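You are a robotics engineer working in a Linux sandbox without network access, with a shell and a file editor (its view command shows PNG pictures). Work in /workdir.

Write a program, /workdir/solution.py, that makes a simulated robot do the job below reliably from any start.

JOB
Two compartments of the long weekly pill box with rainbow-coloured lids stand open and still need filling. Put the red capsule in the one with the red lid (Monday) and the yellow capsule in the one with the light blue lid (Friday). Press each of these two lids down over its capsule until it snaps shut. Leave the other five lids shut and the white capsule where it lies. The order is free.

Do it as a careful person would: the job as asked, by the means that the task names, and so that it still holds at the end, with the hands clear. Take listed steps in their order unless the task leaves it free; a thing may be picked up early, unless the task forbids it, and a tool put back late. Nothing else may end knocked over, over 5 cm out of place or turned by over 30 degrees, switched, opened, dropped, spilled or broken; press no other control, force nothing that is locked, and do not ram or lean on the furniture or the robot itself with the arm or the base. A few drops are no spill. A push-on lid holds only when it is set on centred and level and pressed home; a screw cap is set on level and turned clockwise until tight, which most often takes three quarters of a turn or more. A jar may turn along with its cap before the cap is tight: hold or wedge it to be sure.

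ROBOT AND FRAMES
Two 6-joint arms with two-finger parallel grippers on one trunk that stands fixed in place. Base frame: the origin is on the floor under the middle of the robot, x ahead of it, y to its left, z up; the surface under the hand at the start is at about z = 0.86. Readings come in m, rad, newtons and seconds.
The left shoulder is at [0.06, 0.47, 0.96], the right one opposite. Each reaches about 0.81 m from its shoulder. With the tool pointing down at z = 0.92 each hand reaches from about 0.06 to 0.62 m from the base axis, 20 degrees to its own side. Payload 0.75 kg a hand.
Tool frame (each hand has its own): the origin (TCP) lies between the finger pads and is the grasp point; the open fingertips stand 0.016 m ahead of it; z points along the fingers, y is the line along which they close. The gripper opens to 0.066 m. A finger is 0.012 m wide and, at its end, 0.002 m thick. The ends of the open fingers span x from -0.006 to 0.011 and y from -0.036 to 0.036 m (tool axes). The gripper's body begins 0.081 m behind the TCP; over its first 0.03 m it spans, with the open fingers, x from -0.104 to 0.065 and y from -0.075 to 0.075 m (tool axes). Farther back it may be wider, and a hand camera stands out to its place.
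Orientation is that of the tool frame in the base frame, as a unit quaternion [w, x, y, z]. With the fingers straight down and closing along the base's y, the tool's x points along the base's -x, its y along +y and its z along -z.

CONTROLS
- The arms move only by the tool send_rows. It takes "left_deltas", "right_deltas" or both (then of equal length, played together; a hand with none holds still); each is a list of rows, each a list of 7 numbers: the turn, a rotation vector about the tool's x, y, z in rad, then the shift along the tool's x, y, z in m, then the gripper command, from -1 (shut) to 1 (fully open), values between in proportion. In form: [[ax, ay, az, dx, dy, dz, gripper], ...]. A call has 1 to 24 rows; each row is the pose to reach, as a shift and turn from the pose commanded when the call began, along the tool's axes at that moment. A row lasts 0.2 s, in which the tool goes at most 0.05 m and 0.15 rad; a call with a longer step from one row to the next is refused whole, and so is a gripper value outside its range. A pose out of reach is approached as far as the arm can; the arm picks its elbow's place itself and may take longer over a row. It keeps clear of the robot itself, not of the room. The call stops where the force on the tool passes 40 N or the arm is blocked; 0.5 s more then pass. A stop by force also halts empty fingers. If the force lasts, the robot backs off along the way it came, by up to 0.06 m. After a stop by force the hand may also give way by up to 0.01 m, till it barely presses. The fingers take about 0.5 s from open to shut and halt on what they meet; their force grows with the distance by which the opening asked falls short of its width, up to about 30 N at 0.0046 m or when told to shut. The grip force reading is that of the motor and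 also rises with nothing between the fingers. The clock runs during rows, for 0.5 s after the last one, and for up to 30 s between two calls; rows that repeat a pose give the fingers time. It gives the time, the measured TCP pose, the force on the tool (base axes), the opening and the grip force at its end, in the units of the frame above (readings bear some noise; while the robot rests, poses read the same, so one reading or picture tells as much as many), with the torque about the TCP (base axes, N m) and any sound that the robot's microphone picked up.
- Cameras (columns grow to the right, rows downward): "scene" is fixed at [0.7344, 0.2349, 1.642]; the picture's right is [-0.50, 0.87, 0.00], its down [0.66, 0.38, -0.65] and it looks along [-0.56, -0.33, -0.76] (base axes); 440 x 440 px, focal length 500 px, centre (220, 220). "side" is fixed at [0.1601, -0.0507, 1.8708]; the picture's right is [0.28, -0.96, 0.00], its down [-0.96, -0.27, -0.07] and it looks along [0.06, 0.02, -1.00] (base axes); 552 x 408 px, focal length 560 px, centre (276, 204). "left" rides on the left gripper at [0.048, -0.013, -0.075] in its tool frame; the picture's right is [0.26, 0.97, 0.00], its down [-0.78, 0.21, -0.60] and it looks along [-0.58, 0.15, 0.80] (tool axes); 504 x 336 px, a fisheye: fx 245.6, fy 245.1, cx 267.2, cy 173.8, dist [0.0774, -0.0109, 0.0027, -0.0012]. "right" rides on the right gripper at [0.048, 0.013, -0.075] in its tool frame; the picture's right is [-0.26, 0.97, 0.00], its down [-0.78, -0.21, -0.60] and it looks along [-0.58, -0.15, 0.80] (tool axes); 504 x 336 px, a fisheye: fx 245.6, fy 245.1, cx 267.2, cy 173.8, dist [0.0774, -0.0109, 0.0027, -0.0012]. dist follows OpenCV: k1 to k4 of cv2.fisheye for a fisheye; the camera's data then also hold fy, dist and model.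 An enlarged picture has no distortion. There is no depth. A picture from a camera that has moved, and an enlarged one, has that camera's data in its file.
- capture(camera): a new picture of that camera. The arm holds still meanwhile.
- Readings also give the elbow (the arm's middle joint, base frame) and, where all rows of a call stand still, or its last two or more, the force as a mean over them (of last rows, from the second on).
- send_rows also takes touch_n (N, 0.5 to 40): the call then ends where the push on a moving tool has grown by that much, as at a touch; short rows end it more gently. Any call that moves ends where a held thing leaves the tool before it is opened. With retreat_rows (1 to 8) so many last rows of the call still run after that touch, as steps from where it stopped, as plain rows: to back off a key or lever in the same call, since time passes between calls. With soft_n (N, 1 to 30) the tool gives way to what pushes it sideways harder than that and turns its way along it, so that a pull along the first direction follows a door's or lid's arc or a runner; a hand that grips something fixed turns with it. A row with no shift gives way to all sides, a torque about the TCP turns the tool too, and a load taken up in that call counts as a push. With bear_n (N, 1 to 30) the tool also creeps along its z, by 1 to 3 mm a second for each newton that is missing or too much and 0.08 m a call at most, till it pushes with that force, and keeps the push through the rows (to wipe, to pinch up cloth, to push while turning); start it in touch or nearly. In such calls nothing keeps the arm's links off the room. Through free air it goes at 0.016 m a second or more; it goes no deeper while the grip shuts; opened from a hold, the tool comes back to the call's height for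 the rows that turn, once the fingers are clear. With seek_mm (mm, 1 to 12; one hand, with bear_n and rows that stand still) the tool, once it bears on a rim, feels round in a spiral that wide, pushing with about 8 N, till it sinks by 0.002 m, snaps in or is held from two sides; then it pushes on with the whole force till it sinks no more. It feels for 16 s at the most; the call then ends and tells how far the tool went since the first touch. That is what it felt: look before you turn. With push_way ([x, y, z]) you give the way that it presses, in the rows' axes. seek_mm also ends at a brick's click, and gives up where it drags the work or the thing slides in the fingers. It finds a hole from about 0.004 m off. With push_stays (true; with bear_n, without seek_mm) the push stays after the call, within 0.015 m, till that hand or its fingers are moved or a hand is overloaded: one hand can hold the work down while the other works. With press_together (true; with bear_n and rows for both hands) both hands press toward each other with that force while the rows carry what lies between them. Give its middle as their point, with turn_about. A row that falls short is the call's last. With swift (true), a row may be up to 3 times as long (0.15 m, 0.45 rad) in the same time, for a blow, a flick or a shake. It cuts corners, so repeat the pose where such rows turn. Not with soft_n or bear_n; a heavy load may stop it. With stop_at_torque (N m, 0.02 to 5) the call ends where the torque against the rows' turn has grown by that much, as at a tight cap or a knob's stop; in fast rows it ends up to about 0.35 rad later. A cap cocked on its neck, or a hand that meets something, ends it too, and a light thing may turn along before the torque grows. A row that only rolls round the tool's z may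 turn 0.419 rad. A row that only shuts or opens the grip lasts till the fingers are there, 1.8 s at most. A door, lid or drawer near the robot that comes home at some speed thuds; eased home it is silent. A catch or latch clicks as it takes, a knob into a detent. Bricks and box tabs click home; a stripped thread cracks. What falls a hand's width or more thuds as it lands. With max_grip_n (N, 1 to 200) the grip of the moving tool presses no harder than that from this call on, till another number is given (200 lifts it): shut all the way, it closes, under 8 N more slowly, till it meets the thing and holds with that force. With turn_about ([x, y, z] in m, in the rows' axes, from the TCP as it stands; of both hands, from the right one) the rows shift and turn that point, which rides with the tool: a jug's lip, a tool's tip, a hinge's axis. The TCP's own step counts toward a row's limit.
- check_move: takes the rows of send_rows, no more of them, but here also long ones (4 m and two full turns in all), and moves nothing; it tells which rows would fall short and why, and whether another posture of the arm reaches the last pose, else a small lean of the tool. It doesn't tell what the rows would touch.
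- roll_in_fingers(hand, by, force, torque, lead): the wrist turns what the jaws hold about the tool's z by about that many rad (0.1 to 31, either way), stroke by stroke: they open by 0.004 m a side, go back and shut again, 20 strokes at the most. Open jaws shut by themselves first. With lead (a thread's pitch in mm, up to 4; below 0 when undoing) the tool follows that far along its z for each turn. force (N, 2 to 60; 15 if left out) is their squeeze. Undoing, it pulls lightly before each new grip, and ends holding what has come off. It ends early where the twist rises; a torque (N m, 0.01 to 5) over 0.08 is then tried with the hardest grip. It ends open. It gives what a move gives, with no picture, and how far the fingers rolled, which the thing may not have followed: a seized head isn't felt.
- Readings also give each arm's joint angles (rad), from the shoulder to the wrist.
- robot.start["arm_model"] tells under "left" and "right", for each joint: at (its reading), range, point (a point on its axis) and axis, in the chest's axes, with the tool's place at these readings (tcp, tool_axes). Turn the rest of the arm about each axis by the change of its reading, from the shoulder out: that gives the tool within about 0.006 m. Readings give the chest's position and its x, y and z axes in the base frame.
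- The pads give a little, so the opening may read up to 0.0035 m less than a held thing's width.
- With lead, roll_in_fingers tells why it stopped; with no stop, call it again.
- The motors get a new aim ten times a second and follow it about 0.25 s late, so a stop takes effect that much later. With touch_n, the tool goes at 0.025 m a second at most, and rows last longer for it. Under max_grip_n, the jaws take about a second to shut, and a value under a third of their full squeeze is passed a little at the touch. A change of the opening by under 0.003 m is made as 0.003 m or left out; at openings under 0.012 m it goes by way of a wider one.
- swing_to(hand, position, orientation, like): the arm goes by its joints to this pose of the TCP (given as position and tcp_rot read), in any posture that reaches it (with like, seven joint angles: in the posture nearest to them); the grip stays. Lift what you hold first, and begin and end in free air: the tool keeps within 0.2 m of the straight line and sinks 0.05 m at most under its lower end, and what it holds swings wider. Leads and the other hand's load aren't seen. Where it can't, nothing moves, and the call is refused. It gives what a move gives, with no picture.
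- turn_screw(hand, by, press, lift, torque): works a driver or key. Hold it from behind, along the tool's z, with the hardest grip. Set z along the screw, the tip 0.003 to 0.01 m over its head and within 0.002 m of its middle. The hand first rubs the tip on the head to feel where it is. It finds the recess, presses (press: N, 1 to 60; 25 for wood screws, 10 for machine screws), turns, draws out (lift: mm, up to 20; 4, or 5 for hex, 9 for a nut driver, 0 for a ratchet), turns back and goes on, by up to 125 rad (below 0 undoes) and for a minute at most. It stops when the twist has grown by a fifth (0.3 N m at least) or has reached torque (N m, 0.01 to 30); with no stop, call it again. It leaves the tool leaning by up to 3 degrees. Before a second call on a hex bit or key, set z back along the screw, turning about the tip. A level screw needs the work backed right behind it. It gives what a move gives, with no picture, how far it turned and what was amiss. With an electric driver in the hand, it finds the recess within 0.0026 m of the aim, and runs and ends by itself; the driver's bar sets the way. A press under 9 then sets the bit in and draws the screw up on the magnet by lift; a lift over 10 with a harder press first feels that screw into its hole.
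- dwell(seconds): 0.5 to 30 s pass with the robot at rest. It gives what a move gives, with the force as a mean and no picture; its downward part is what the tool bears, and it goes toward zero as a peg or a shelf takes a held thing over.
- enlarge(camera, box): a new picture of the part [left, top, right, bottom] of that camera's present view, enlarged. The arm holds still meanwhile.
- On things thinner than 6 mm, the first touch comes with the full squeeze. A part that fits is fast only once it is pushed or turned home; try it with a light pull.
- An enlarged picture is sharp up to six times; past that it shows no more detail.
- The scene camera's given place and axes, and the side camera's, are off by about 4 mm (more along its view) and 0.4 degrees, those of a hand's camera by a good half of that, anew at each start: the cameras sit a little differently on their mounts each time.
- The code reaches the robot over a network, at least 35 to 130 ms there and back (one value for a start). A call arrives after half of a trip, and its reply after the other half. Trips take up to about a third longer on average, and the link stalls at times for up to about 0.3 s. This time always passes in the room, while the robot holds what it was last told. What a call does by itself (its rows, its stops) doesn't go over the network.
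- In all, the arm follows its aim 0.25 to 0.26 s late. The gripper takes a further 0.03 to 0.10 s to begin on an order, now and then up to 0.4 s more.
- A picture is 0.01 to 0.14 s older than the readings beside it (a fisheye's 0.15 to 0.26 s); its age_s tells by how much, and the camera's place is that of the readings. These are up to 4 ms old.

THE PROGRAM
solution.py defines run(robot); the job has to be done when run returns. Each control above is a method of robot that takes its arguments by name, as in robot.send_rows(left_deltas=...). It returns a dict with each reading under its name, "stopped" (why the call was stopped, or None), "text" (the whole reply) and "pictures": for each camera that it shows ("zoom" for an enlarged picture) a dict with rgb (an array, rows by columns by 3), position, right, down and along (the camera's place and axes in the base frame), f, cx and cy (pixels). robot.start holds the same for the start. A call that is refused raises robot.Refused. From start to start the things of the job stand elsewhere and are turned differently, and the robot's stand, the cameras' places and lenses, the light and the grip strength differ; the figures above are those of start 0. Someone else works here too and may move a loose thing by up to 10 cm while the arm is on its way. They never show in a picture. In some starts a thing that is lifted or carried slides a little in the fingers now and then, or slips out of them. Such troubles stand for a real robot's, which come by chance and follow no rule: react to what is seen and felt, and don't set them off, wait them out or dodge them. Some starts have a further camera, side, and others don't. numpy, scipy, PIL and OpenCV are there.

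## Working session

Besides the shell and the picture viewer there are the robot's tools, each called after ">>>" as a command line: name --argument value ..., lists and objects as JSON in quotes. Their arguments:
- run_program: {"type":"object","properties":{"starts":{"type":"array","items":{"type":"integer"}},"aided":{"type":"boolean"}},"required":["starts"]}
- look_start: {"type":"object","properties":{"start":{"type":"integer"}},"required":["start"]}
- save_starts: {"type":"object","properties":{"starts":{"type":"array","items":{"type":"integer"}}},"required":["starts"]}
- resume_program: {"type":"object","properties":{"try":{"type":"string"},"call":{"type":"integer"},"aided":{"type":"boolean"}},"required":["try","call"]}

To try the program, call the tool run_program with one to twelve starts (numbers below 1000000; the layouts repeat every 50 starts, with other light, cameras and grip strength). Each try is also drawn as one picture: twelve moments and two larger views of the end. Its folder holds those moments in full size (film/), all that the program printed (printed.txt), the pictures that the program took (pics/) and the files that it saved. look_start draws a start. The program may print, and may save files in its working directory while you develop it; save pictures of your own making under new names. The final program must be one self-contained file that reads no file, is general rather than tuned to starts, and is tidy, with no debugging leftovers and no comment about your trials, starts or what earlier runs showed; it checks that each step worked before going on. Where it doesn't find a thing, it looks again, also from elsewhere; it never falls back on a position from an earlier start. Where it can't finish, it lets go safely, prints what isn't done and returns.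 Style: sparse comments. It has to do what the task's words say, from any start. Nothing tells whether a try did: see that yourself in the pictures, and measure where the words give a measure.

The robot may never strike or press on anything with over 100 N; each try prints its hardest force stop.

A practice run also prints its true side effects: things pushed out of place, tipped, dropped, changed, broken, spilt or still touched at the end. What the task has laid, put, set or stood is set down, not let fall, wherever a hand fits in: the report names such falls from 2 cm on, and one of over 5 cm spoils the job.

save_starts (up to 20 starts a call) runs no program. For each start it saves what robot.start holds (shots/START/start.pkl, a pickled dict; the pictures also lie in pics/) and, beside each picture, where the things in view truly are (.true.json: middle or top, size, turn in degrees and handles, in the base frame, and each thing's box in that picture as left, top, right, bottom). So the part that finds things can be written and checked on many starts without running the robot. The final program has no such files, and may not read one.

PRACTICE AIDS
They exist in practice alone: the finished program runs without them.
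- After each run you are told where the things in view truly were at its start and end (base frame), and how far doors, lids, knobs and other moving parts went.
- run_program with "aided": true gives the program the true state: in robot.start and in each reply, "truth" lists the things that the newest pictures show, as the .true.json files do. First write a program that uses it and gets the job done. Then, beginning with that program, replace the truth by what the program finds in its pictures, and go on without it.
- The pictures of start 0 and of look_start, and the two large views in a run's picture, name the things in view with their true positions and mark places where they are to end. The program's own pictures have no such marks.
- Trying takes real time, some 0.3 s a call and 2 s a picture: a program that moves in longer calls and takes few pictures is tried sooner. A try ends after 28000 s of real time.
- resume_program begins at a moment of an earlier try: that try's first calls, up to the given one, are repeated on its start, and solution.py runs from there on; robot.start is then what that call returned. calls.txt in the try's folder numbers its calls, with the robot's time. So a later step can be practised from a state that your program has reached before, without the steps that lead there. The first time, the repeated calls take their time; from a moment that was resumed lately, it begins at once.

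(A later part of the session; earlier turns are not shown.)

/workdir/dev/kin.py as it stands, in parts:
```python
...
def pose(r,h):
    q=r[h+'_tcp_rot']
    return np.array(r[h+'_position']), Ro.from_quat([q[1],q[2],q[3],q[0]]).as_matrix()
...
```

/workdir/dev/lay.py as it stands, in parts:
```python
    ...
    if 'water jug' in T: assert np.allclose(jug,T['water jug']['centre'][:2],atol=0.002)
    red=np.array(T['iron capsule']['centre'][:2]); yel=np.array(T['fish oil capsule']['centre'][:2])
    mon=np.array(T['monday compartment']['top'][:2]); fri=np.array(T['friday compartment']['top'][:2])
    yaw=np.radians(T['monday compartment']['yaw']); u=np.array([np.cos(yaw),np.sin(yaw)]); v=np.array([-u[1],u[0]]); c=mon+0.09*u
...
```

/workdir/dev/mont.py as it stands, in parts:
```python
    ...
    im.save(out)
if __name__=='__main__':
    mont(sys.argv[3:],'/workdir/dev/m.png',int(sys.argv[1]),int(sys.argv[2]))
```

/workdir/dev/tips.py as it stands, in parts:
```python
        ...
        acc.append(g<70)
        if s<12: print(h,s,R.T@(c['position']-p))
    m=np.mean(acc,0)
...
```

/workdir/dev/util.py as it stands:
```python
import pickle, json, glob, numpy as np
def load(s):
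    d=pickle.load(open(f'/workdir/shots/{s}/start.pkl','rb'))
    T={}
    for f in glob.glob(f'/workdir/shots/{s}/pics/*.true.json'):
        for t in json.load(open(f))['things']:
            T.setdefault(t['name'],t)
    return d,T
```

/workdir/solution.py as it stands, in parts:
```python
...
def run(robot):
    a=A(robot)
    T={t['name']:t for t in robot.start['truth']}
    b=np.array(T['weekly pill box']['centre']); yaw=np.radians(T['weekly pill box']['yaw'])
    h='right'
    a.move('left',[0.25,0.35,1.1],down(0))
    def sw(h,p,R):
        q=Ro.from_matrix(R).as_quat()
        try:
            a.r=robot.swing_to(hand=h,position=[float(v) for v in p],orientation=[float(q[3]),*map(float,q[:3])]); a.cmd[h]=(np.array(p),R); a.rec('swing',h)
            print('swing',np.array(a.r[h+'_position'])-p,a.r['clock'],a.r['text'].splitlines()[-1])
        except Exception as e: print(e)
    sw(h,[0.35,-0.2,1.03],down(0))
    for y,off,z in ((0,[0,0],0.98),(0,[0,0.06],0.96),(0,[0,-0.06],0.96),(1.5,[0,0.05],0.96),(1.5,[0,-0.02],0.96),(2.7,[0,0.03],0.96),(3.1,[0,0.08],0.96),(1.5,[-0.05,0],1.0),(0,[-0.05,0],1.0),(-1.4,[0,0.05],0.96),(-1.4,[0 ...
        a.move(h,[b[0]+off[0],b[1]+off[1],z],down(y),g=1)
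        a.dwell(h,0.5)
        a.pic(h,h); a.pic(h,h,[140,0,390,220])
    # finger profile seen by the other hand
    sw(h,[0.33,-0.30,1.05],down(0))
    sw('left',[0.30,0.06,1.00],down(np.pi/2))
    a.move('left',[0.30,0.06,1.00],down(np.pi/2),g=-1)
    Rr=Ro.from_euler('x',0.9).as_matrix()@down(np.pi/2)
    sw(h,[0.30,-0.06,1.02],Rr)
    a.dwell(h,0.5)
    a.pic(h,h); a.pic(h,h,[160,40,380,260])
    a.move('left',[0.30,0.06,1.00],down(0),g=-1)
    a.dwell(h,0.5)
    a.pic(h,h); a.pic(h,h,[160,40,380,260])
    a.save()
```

```bash
cd /workdir/dev; cat > geo.py <<'E'
import sys,pickle,cv2; from kin import *
from scipy.optimize import least_squares
from scipy.ndimage import map_coordinates
HUES=[4,31,54,105,199,232,275]
class View:
    def __init__(s,c):
        s.c=c; s.axes=np.array([c['right'],c['down'],c['along']]); s.o=np.array(c['position'])
        rgb=c['rgb'].astype(np.float32); px=rgb[::3,::3].reshape(-1,3); v=px.max(1); ok=(px.min(1)>0.6*v)&(v<250); ok&=v>np.percentile(v[ok],65)
        w=np.median(px[ok]/px[ok].mean(1,keepdims=True),0); s.rgb=rgb/w/255
        s.hsv=cv2.cvtColor(s.rgb,cv2.COLOR_RGB2HSV)
        r,g,b=cv2.split(s.rgb); s.ch=np.dstack([r-(g+b)/2,(g-b)*0.866])
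    def project(s,P):
        X=(P-s.o)@s.axes.T; c=s.c
        if 'dist' in c:
            r=np.hypot(X[...,0],X[...,1])+1e-12; t=np.arctan2(r,X[...,2]); k=c['dist']; t2=t*t
            sc=t*(1+t2*(k[0]+t2*(k[1]+t2*(k[2]+t2*k[3]))))/r
        else: sc=1/X[...,2]
        return X[...,:2]*sc[...,None]*[c['f'],c.get('fy',c['f'])]+[c['cx']-.5,c['cy']-.5]
def samp(img,px):
    sh=px.shape[:-1]; p=px.reshape(-1,1,2).astype(np.float32)
    o=np.concatenate([cv2.remap(img,p[i:i+30000],None,cv2.INTER_LINEAR,borderValue=0) for i in range(0,len(p),30000)])
    return o.reshape(sh+img.shape[2:])
G0=dict(pitch=.03,hw=.0135,a0=0.0,a1=.046,t0=0.,t1=.002,hy=.0205,hz=.023)
def edges(G,eye):
    # returns points, tangents, lid index, for silhouette edges
    out=[]
    for k in range(7):
        ang=np.radians(120 if k in(0,4) else 0)
        B=np.array([[1,0,0],[0,-np.cos(ang),np.sin(ang)],[0,np.sin(ang),np.cos(ang)]]); O=np.array([(k-3)*G['pitch'],G['hy'],G['hz']])
        lo=np.array([-G['hw'],G['a0'],G['t0']]); hi=np.array([G['hw'],G['a1'],G['t1']])
        e=B@(eye-O); top=e[2]>0
        for ax in (0,1):
            for sg in(-1,1):
                P=np.zeros((10,3)); P[:,ax]=hi[ax] if sg>0 else lo[ax]; P[:,1-ax]=lo[1-ax]+(hi-lo)[1-ax]*np.linspace(.1,.9,10)
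                side=sg*(e[ax]-(0.0135*sg if ax==0 else 0.023+0.023*sg))>0
                P[:,2]=hi[2] if top!=side else lo[2]
                out.append((O+P@B,np.tile(B[1-ax],(10,1)),np.tile(sg*B[ax],(10,1)),np.full(10,k)))
    return [np.concatenate(x) for x in zip(*out)]
def measure(v,R,t,G,rng):
    eye=R.T@(v.o-t); P,T,N,K=edges(G,eye)
    a=v.project(P@R.T+t); d=v.project((P+1e-3*T)@R.T+t)-a; o=v.project((P+1e-3*N)@R.T+t)-a
    n=np.c_[d[:,1],-d[:,0]]; n/=np.linalg.norm(n,axis=1)[:,None]; n*=np.sign((n*o).sum(1))[:,None]
    s=np.arange(-rng-2,rng+2.01,0.5); px=a[:,None]+n[:,None]*s[None,:,None]
    ch=samp(v.ch,px); hs=np.radians(np.array(HUES)[K]); dirn=np.c_[np.cos(hs),np.sin(hs)]
    along=(ch*dirn[:,None]).sum(2); off=np.abs(ch[...,0]*dirn[:,None,1]-ch[...,1]*dirn[:,None,0])
    pr=np.maximum(along-1.0*np.maximum(off-0.2*along,0),0)
    fall=pr[:,:-4]-pr[:,4:]; sc=s[2:-2]
    i=np.clip(np.argmax(fall*(1-0.5*(sc/(rng+1))**2),1),1,len(sc)-2); I=np.arange(len(i))
    f0,f1,f2=fall[I,i-1],fall[I,i],fall[I,i+1]; x=sc[i]+0.5*np.clip(0.5*(f0-f2)/np.minimum(f0-2*f1+f2,-1e-6),-1,1)
    q=a+n*x[:,None]; H,W=v.rgb.shape[:2]
    ins=samp(v.hsv,q-3*n); outs=samp(v.hsv,q+4*n)
    ok=(f1>0.04)&(q[:,0]>6)&(q[:,0]<W-7)&(q[:,1]>6)&(q[:,1]<H-7)&(outs[:,2]>0.17)&(np.abs((ins[:,0]-np.array(HUES)[K]+180)%360-180)<14)
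    return eye,ok,q,n
def fit(v,R,t,G):
    for rng in (20,20,14,14,10,6,4,3):
        rng=rng*v.c['f']/450
        eye,ok,q,n=measure(v,R,t,G,round(rng)+1); P=edges(G,eye)[0][ok]
        f=lambda x:((v.project(P@(rot(x[:3])@R).T+t+x[3:])-q[ok])*n[ok]).sum(1)
        r=least_squares(f,np.zeros(6),loss='cauchy',f_scale=max(rng/4,0.6),x_scale=[1,1,1,.1,.1,.1]); R=rot(r.x[:3])@R; t=t+r.x[3:]
    return R,t,(eye,ok,q,n),np.median(np.abs(r.fun))
if __name__=='__main__':
    L=pickle.load(open(sys.argv[1],'rb')); T={t['name']:t for t in L[0]['r']['truth']}
    m,s_=np.array(T['monday compartment']['top']),np.array(T['friday compartment']['top'])
    b=np.array(T['weekly pill box']['centre']); b[2]=0.86; yaw=np.arctan2(*(s_-m)[1::-1]); R0=rot(np.array([0,0,yaw]))
    V=[(e,View(e['pic'])) for e in L if e['kind']=='pic'][:22]
    G=dict(G0); F=[[R0,b] for _ in V]
    for it in range(2):
        M=[]
        for i,(e,v) in enumerate(V):
            R,t,ms,res=fit(v,*F[i],G); F[i]=[R,t]; M.append(ms)
            p,Rt=pose(e['r'],e['cam']); tip=p+Rt[:,2]*0.016
            if it: print(i,ms[1].sum(),round(res,2),'hand rot err deg',np.degrees(Ro.from_matrix(R0@R.T).as_rotvec()).round(2),'tip err mm',((R0@R.T@(tip-t)+b-tip)*1e3).round(1))
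        keys=['hw','a0','a1','t0','t1','hy']
        def f(x):
            g=dict(G); g.update({k:G[k]+x[j]*1e-3 for j,k in enumerate(keys)}); out=[x[:len(keys)]*0.3]
            for i,(e,v) in enumerate(V):
                if i%2==0: continue
                y=x[len(keys)+6*(i//2):][:6]*[.01,.01,.01,1e-3,1e-3,1e-3]; eye,ok,q,n=M[i]; P=edges(g,eye)[0][ok]
                out.append(((v.project(P@(rot(y[:3])@F[i][0]).T+F[i][1]+y[3:])-q[ok])*n[ok]).sum(1))
            return np.concatenate(out)
        r=least_squares(f,np.zeros(len(keys)+6*11),loss='cauchy',f_scale=0.7,max_nfev=15)
        G.update({k:G[k]+r.x[j]*1e-3 for j,k in enumerate(keys)}); print({k:round(v*1e3,2) for k,v in G.items()},np.median(np.abs(r.fun)))
    pickle.dump((G,F),open('geo.pkl','wb'))
    # rectified rim plane + capsule plane
    tiles=[]
    for i in (5,13,19,9):
        v=V[i][1]; R,t=F[i]; cx=0.03 if i in(5,9) else -0.09
        u,w=np.meshgrid(np.arange(-250,250)*1e-4+cx,np.arange(250,-250,-1)*1e-4)
        im=samp(v.rgb,v.project(np.dstack([u,w,u*0+0.022])@R.T+t)); im=(np.clip(im,0,1)*255).astype(np.uint8)
        for x in(-140,140): cv2.line(im,(250+x,0),(250+x,500),(255,0,255),1)
        for y in(-180,180): cv2.line(im,(0,250+y),(500,250+y),(255,0,255),1)
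        tiles.append(im)
    t2=[]
    for i,nm in ((1,'fish oil capsule'),(9,'fish oil capsule'),(13,'iron capsule'),(15,'fish oil capsule')):
        v=V[i][1]; R,t=F[i]; c=R0.T@(np.array(T[nm]['centre'])-b)
        u,w=np.meshgrid(np.arange(-250,250)*1e-4+c[0],np.arange(250,-250,-1)*1e-4+c[1])
        im=samp(v.rgb,v.project(np.dstack([u,w,u*0+0.004])@R.T+t)); im=(np.clip(im,0,1)*255).astype(np.uint8)
        hsv=cv2.cvtColor(im,cv2.COLOR_RGB2HSV); mk=(hsv[...,1]>120).astype(np.uint8); n,lab,st,ce=cv2.connectedComponentsWithStats(mk); j=np.argmin(np.linalg.norm(ce[1:]-250,axis=1)+1000*(st[1:,4]<1000))+1
        P=np.argwhere(lab==j).astype(float); P-=P.mean(0); w_,e_=np.linalg.eigh(np.cov(P.T)); Q=P@e_; print(nm,ce[j]-250,np.ptp(Q,axis=0)/10,np.sqrt(w_)/10,np.degrees(np.arctan2(-e_[0,1],e_[1,1])+yaw)%180,T[nm]['yaw'])
        t2.append(im)
    cv2.imwrite('m.png',np.vstack([np.hstack(tiles),np.hstack(t2)])[...,::-1])
E
time python3 geo.py ../runs/005_start2/log.pkl
```

```text
{'pitch': 30.0, 'hw': np.float64(13.83), 'a0': np.float64(0.98), 'a1': np.float64(46.69), 't0': np.float64(-0.15), 't1': np.float64(0.84), 'hy': np.float64(20.5), 'hz': 23.0} 0.19656971895825548
0 233 0.17 hand rot err deg [ 0.09 -2.21  3.53] tip err mm [1.3 0.5 0.4]
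1 201 0.17 hand rot err deg [ 0.21 -1.73  3.53] tip err mm [1.8 0.1 0.3]
2 256 0.16 hand rot err deg [ 0.42 -1.67  3.53] tip err mm [1.5 0.7 0.4]
3 143 0.14 hand rot err deg [ 0.22 -1.7   3.45] tip err mm [1.5 0.8 0.3]
4 204 0.14 hand rot err deg [ 0.03 -1.88  3.74] tip err mm [ 2.1 -0.2  0.3]
5 142 0.2 hand rot err deg [-0.02 -1.63  3.72] tip err mm [ 2.1 -0.3  0.2]
6 116 0.14 hand rot err deg [ 0.62 -1.09  3.75] tip err mm [1.7 3.7 0.7]
7 149 0.16 hand rot err deg [ 0.52 -1.58  3.54] tip err mm [1.4 3.9 0.3]
8 210 0.19 hand rot err deg [ 0.32 -1.27  3.74] tip err mm [ 2.2  3.3 -0. ]
9 188 0.23 hand rot err deg [ 0.3  -1.8   3.71] tip err mm [ 1.9  3.3 -0.2]
10 210 0.19 hand rot err deg [ 0.24 -1.51  3.47] tip err mm [-1.2  4.4  0.3]
11 168 0.27 hand rot err deg [ 0.03 -1.69  3.49] tip err mm [-1.2  4.6  0.4]
12 202 0.24 hand rot err deg [ 0.64 -0.61  3.28] tip err mm [-1.5  4.5  1.2]
13 114 0.27 hand rot err deg [-0.24 -1.88  3.23] tip err mm [-2.7  5.3  0.1]
14 201 0.18 hand rot err deg [ 0.93 -0.95  3.82] tip err mm [2.7 2.2 0.2]
15 196 0.21 hand rot err deg [ 0.62 -1.19  3.64] tip err mm [ 2.4  2.8 -0. ]
16 211 0.21 hand rot err deg [ 0.22 -1.54  3.45] tip err mm [ 2.6  0.3 -0.2]
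17 202 0.18 hand rot err deg [ 0.35 -1.49  3.52] tip err mm [ 2.3 -0.  -0.1]
18 272 0.23 hand rot err deg [ 0.   -1.62  3.56] tip err mm [-1.6  0.5  0.5]
19 225 0.19 hand rot err deg [ 0.2  -1.5   3.51] tip err mm [-1.7  0.5  0.5]
20 159 0.28 hand rot err deg [-0.05 -1.78  3.68] tip err mm [-1.2 -0.2  0.3]
21 188 0.2 hand rot err deg [-0.18 -2.    3.67] tip err mm [-1.5 -0.2 -0. ]
{'pitch': 30.0, 'hw': np.float64(13.82), 'a0': np.float64(1.05), 'a1': np.float64(46.73), 't0': np.float64(-0.24), 't1': np.float64(0.78), 'hy': np.float64(20.5), 'hz': 23.0} 0.18739311697296462
fish oil capsule [2.6695 1.1332] [ 7.3827 18.7686] [2.0151 4.8586] 67.36233796777591 45.0
fish oil capsule [ 7.1223 -8.1039] [ 8.6851 18.529 ] [2.3637 4.7227] 67.55540531888286 45.0
iron capsule [7.1986 6.7308] [ 8.2674 18.485 ] [2.2224 4.7291] 178.45922307442518 157.0
fish oil capsule [14.5398 -7.01  ] [ 8.087  18.6328] [1.7885 5.1703] 62.20575045307069 45.0
real	0m12.767s
user	0m14.120s
sys	0m0.395s
```

View /workdir/dev/m.png

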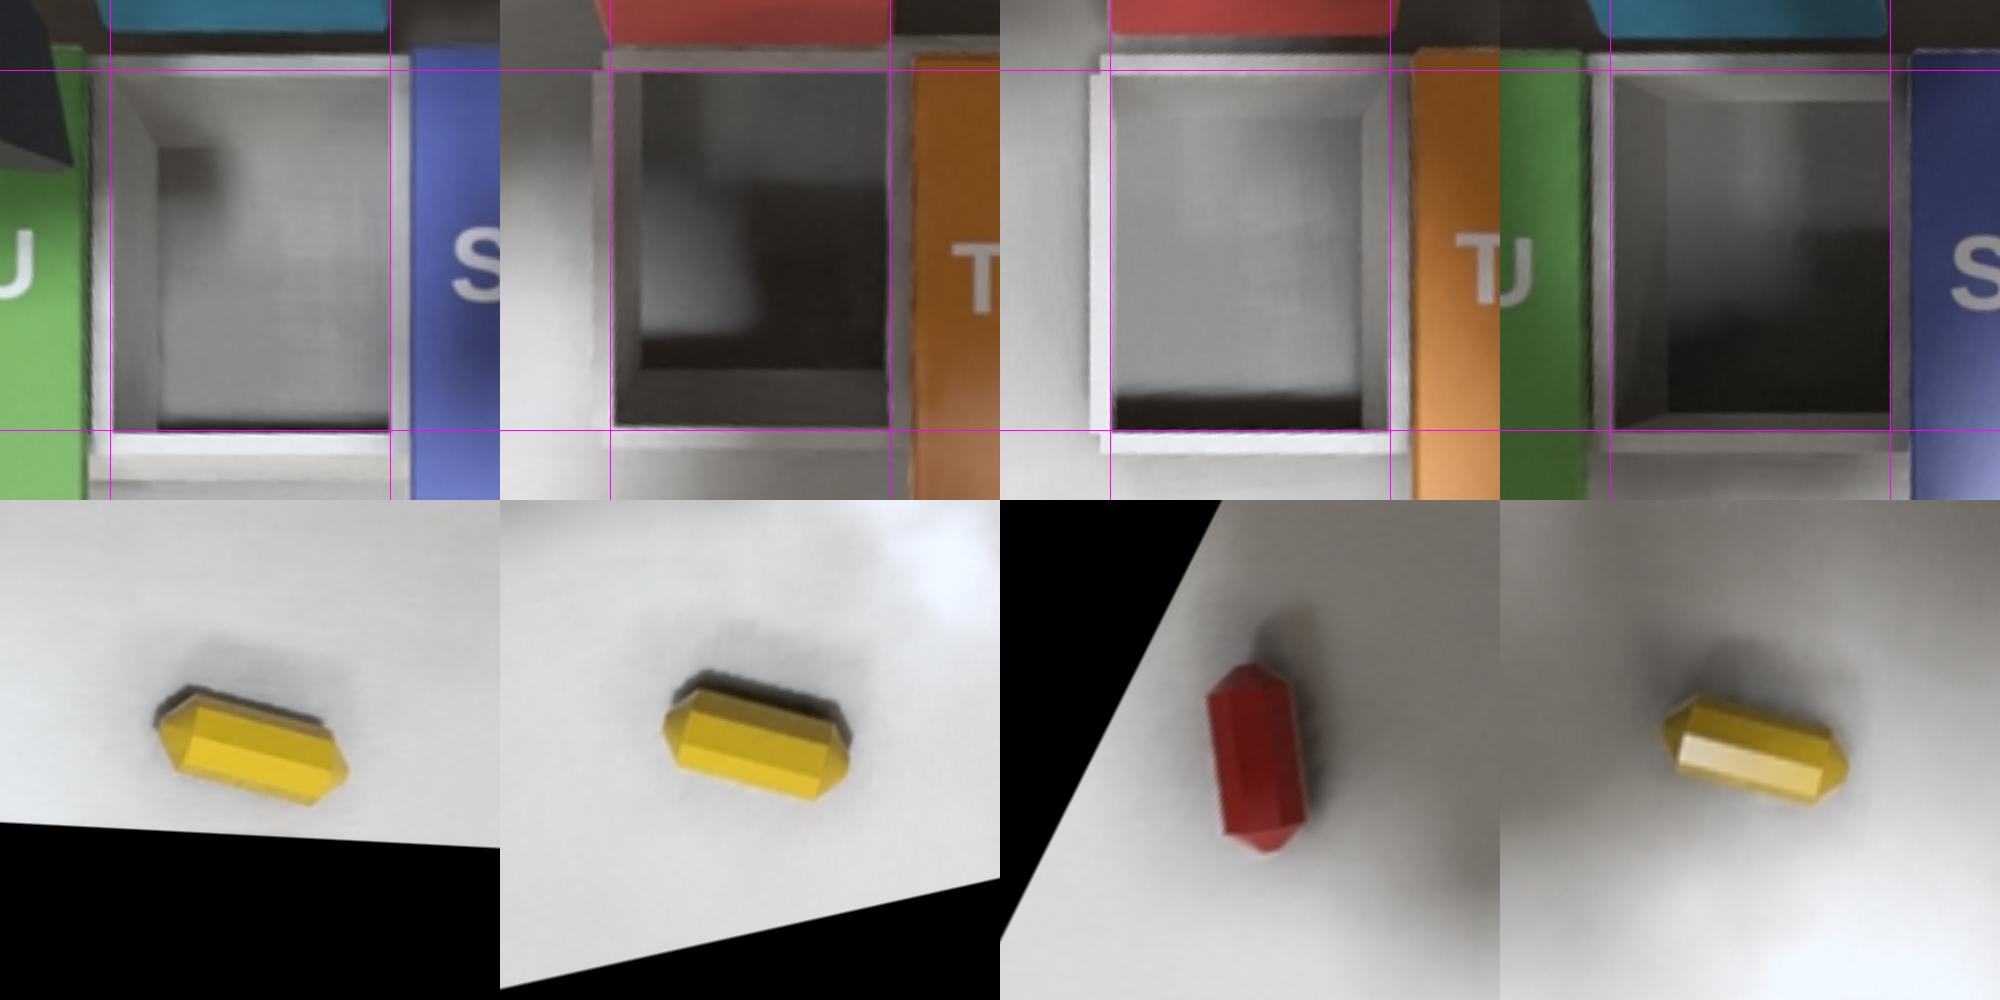

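```bash
cd /workdir/dev; cat > fing.py <<'E'
from util import *
from geo import *
def toolview(c,p,R,h):
    c=dict(c); A=np.array([c['right'],c['down'],c['along']])@R
    s=1 if h=='right' else -1
    c['right'],c['down'],c['along']=[-0.2552*s,0.9669,0],[-0.7754,-0.2047*s,-0.5972],[-0.5775,-0.1524*s,0.802]
    c['position']=np.array([0.0476,0.0127*s,-0.075]); return View(c)
keys=['x1','k1','b1','x2','k3','t','k4','zt','y0']
F0=dict(x1=-4.5,k1=0.27,b1=0.0,x2=4.5,k3=0.27,t=1.0,k4=0.4,zt=16,y0=0)
d=np.linspace(3,26,10)
def fedges(F,w):
    P=[];T=[];N=[]
    for s in(-1,1):
        y=w/2*1e3+F['y0']
        P+= [np.c_[F['x1']-F['k1']*d,s*(y+F['b1']*d),F['zt']-d], np.c_[np.linspace(-2.5,2.5,6)+(F['x1']+F['x2'])/2,np.full(6,s*y),np.full(6,F['zt'])], np.c_[F['x2']+F['k3']*d,s*(y+F['t']+F['k4']*d),F['zt']-d]]
        T+= [np.tile([-F['k1'],s*F['b1'],-1],(10,1)),np.tile([1,0,0],(6,1)),np.tile([F['k3'],s*F['k4'],-1],(10,1))]
        N+= [np.tile([0,s*(y+3),5],(26,1))]
    return np.vstack(P)*1e-3,np.vstack(T),np.vstack(N)*1e-3
def fmeasure(v,F,w,x,rng):
    P,T,I=fedges(F,w); pr=lambda P:v.project((P-v.o-x[3:])@rot(x[:3])+v.o)
    a=pr(P); dd=pr(P+1e-3*T)-a; n=np.c_[dd[:,1],-dd[:,0]]; n/=np.linalg.norm(n,axis=1)[:,None]; n*=np.sign((n*(a-pr(I))).sum(1))[:,None]
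    s=np.arange(-rng-2,rng+2.01,0.5); g=samp(v.hsv[...,2].copy(),a[:,None]+n[:,None]*s[None,:,None])
    fall=g[:,4:]-g[:,:-4]; sc=s[2:-2]; i=np.clip(np.argmax(fall*(g[:,:-4]<0.45),1),1,len(sc)-2); J=np.arange(len(i))
    f0,f1,f2=fall[J,i-1],fall[J,i],fall[J,i+1]; e=sc[i]+0.5*np.clip(0.5*(f0-f2)/np.minimum(f0-2*f1+f2,-1e-6),-1,1)
    return f1>0.08,a+n*e[:,None],n
def res(v,F,w,x,m):
    ok,q,n=m; P=fedges(F,w)[0]
    return ((v.project((P-v.o-x[3:])@rot(x[:3])+v.o)-q)*n).sum(1)[ok]
V=[]
for s in range(40):
    dd,T=load(s)
    for h in('left','right'): V.append((toolview(dd['pictures'][h],*pose(dd,h),h),dd[h+'_grip_width'],h))
X=np.zeros((80,6)); F=dict(F0); sig=np.array([.004]*3+[.002]*3)
for it,rng in enumerate((12,8,5,4,3,3,3)):
    M=[fmeasure(v,F,w,x,rng) for (v,w,h),x in zip(V,X)]
    for rep in range(3):
        for i,((v,w,h),m) in enumerate(zip(V,M)):
            X[i]=least_squares(lambda x:np.r_[res(v,F,w,x,m),x/sig*0.7],X[i],loss='soft_l1',f_scale=1,x_scale=sig).x
        X-=X.mean(0)
        ks=keys[:-1]
        r=least_squares(lambda y:np.concatenate([res(v,{**F,**dict(zip(ks,y))},w,x,m) for (v,w,h),x,m in zip(V,X,M)]),[F[k] for k in ks],loss='soft_l1')
        F.update(zip(ks,r.x))
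    print({k:round(float(v),3) for k,v in F.items()},np.median(np.abs(r.fun)),np.percentile(np.abs(r.fun),90))
print('left',X[::2].mean(0)*1e3,X[::2].std(0)*1e3); print('right',X[1::2].mean(0)*1e3,X[1::2].std(0)*1e3)
print(X[4:6]*1e3)
L=pickle.load(open('../runs/005_start2/log.pkl','rb'))
for e in [e for e in L if e['kind']=='pic'][:8]:
    v=toolview(e['pic'],*pose(e['r'],'right'),'right'); x=np.zeros(6); k=v.c['f']/245
    for rng in(8,4,3):
        m=fmeasure(v,F,0.066,x,round(rng*k)); r=least_squares(lambda x:np.r_[res(v,F,0.066,x,m)/k,x/sig*0.7],x,loss='soft_l1',x_scale=sig); x=r.x
    print(x*1e3,np.median(np.abs(r.fun)),m[0].sum())
E
time python3 fing.py
```

```text
{'x1': -1.18, 'k1': 0.327, 'b1': 0.073, 'x2': 8.618, 'k3': 0.22, 't': 0.628, 'k4': 0.375, 'zt': 15.597, 'y0': 0.0} 0.2638384359623851 0.6660206191447485
{'x1': -1.5, 'k1': 0.319, 'b1': 0.078, 'x2': 8.42, 'k3': 0.216, 't': 1.308, 'k4': 0.387, 'zt': 15.978, 'y0': 0.0} 0.22349874560128413 0.45354479327152036
{'x1': -1.517, 'k1': 0.328, 'b1': 0.082, 'x2': 8.272, 'k3': 0.214, 't': 1.812, 'k4': 0.393, 'zt': 15.974, 'y0': 0.0} 0.22261102865507776 0.4415836676289978
{'x1': -1.527, 'k1': 0.336, 'b1': 0.086, 'x2': 8.138, 'k3': 0.214, 't': 2.285, 'k4': 0.392, 'zt': 15.968, 'y0': 0.0} 0.21916526853326518 0.4381881373244413
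{'x1': -1.538, 'k1': 0.342, 'b1': 0.09, 'x2': 8.044, 'k3': 0.213, 't': 2.577, 'k4': 0.394, 'zt': 15.965, 'y0': 0.0} 0.22052380826685553 0.43610482235297837
{'x1': -1.544, 'k1': 0.347, 'b1': 0.092, 'x2': 7.98, 'k3': 0.212, 't': 2.795, 'k4': 0.397, 'zt': 15.963, 'y0': 0.0} 0.2208763348433472 0.43519422895611815
{'x1': -1.547, 'k1': 0.35, 'b1': 0.093, 'x2': 7.934, 'k3': 0.211, 't': 2.951, 'k4': 0.402, 'zt': 15.962, 'y0': 0.0} 0.21982117473854274 0.43399385008705604
left [ 0.4116  0.0593 -0.9968 -0.1303  0.2466  0.0352] [1.0965 0.718  1.897  1.6047 1.1765 1.9943]
right [-0.4116 -0.0593  0.9968  0.1303 -0.2466 -0.0352] [1.2591 0.9534 2.4092 1.9287 1.3271 2.7411]
[[ 1.4807  0.5754 -1.8593 -1.4644  0.417   2.4893]
 [-0.005  -0.9737 -0.2876 -1.5401 -2.1904  0.9576]]
[-0.0927 -0.8629 -0.0239 -1.4758 -2.019   0.7214] 0.10222705335812816 48
[ 0.0992 -0.906   0.1068 -1.3678 -2.0037  0.567 ] 0.10145081287350778 47
[-2.1331 -3.0178 -0.8253 -1.2195 -2.1145  0.2056] 0.2846586644024181 45
[ 0.4837 -2.1475 -0.8449 -1.2291 -2.06    0.4278] 0.10078151718226983 42
[ 0.0585 -1.1108 -0.0833 -1.4545 -2.0099  0.6968] 0.10247530555047202 50
[ 0.1478 -0.9787 -0.0507 -1.3601 -2.0109  0.5613] 0.09515883002253364 48
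[ 0.3067 -1.0207 -0.4745 -1.4427 -2.0409  0.7296] 0.11410137181960557 52
[ 0.1942 -0.987  -0.1829 -1.3447 -2.036   0.5627] 0.07960717766065283 51
real	0m31.276s
user	0m36.786s
sys	0m0.763s
```

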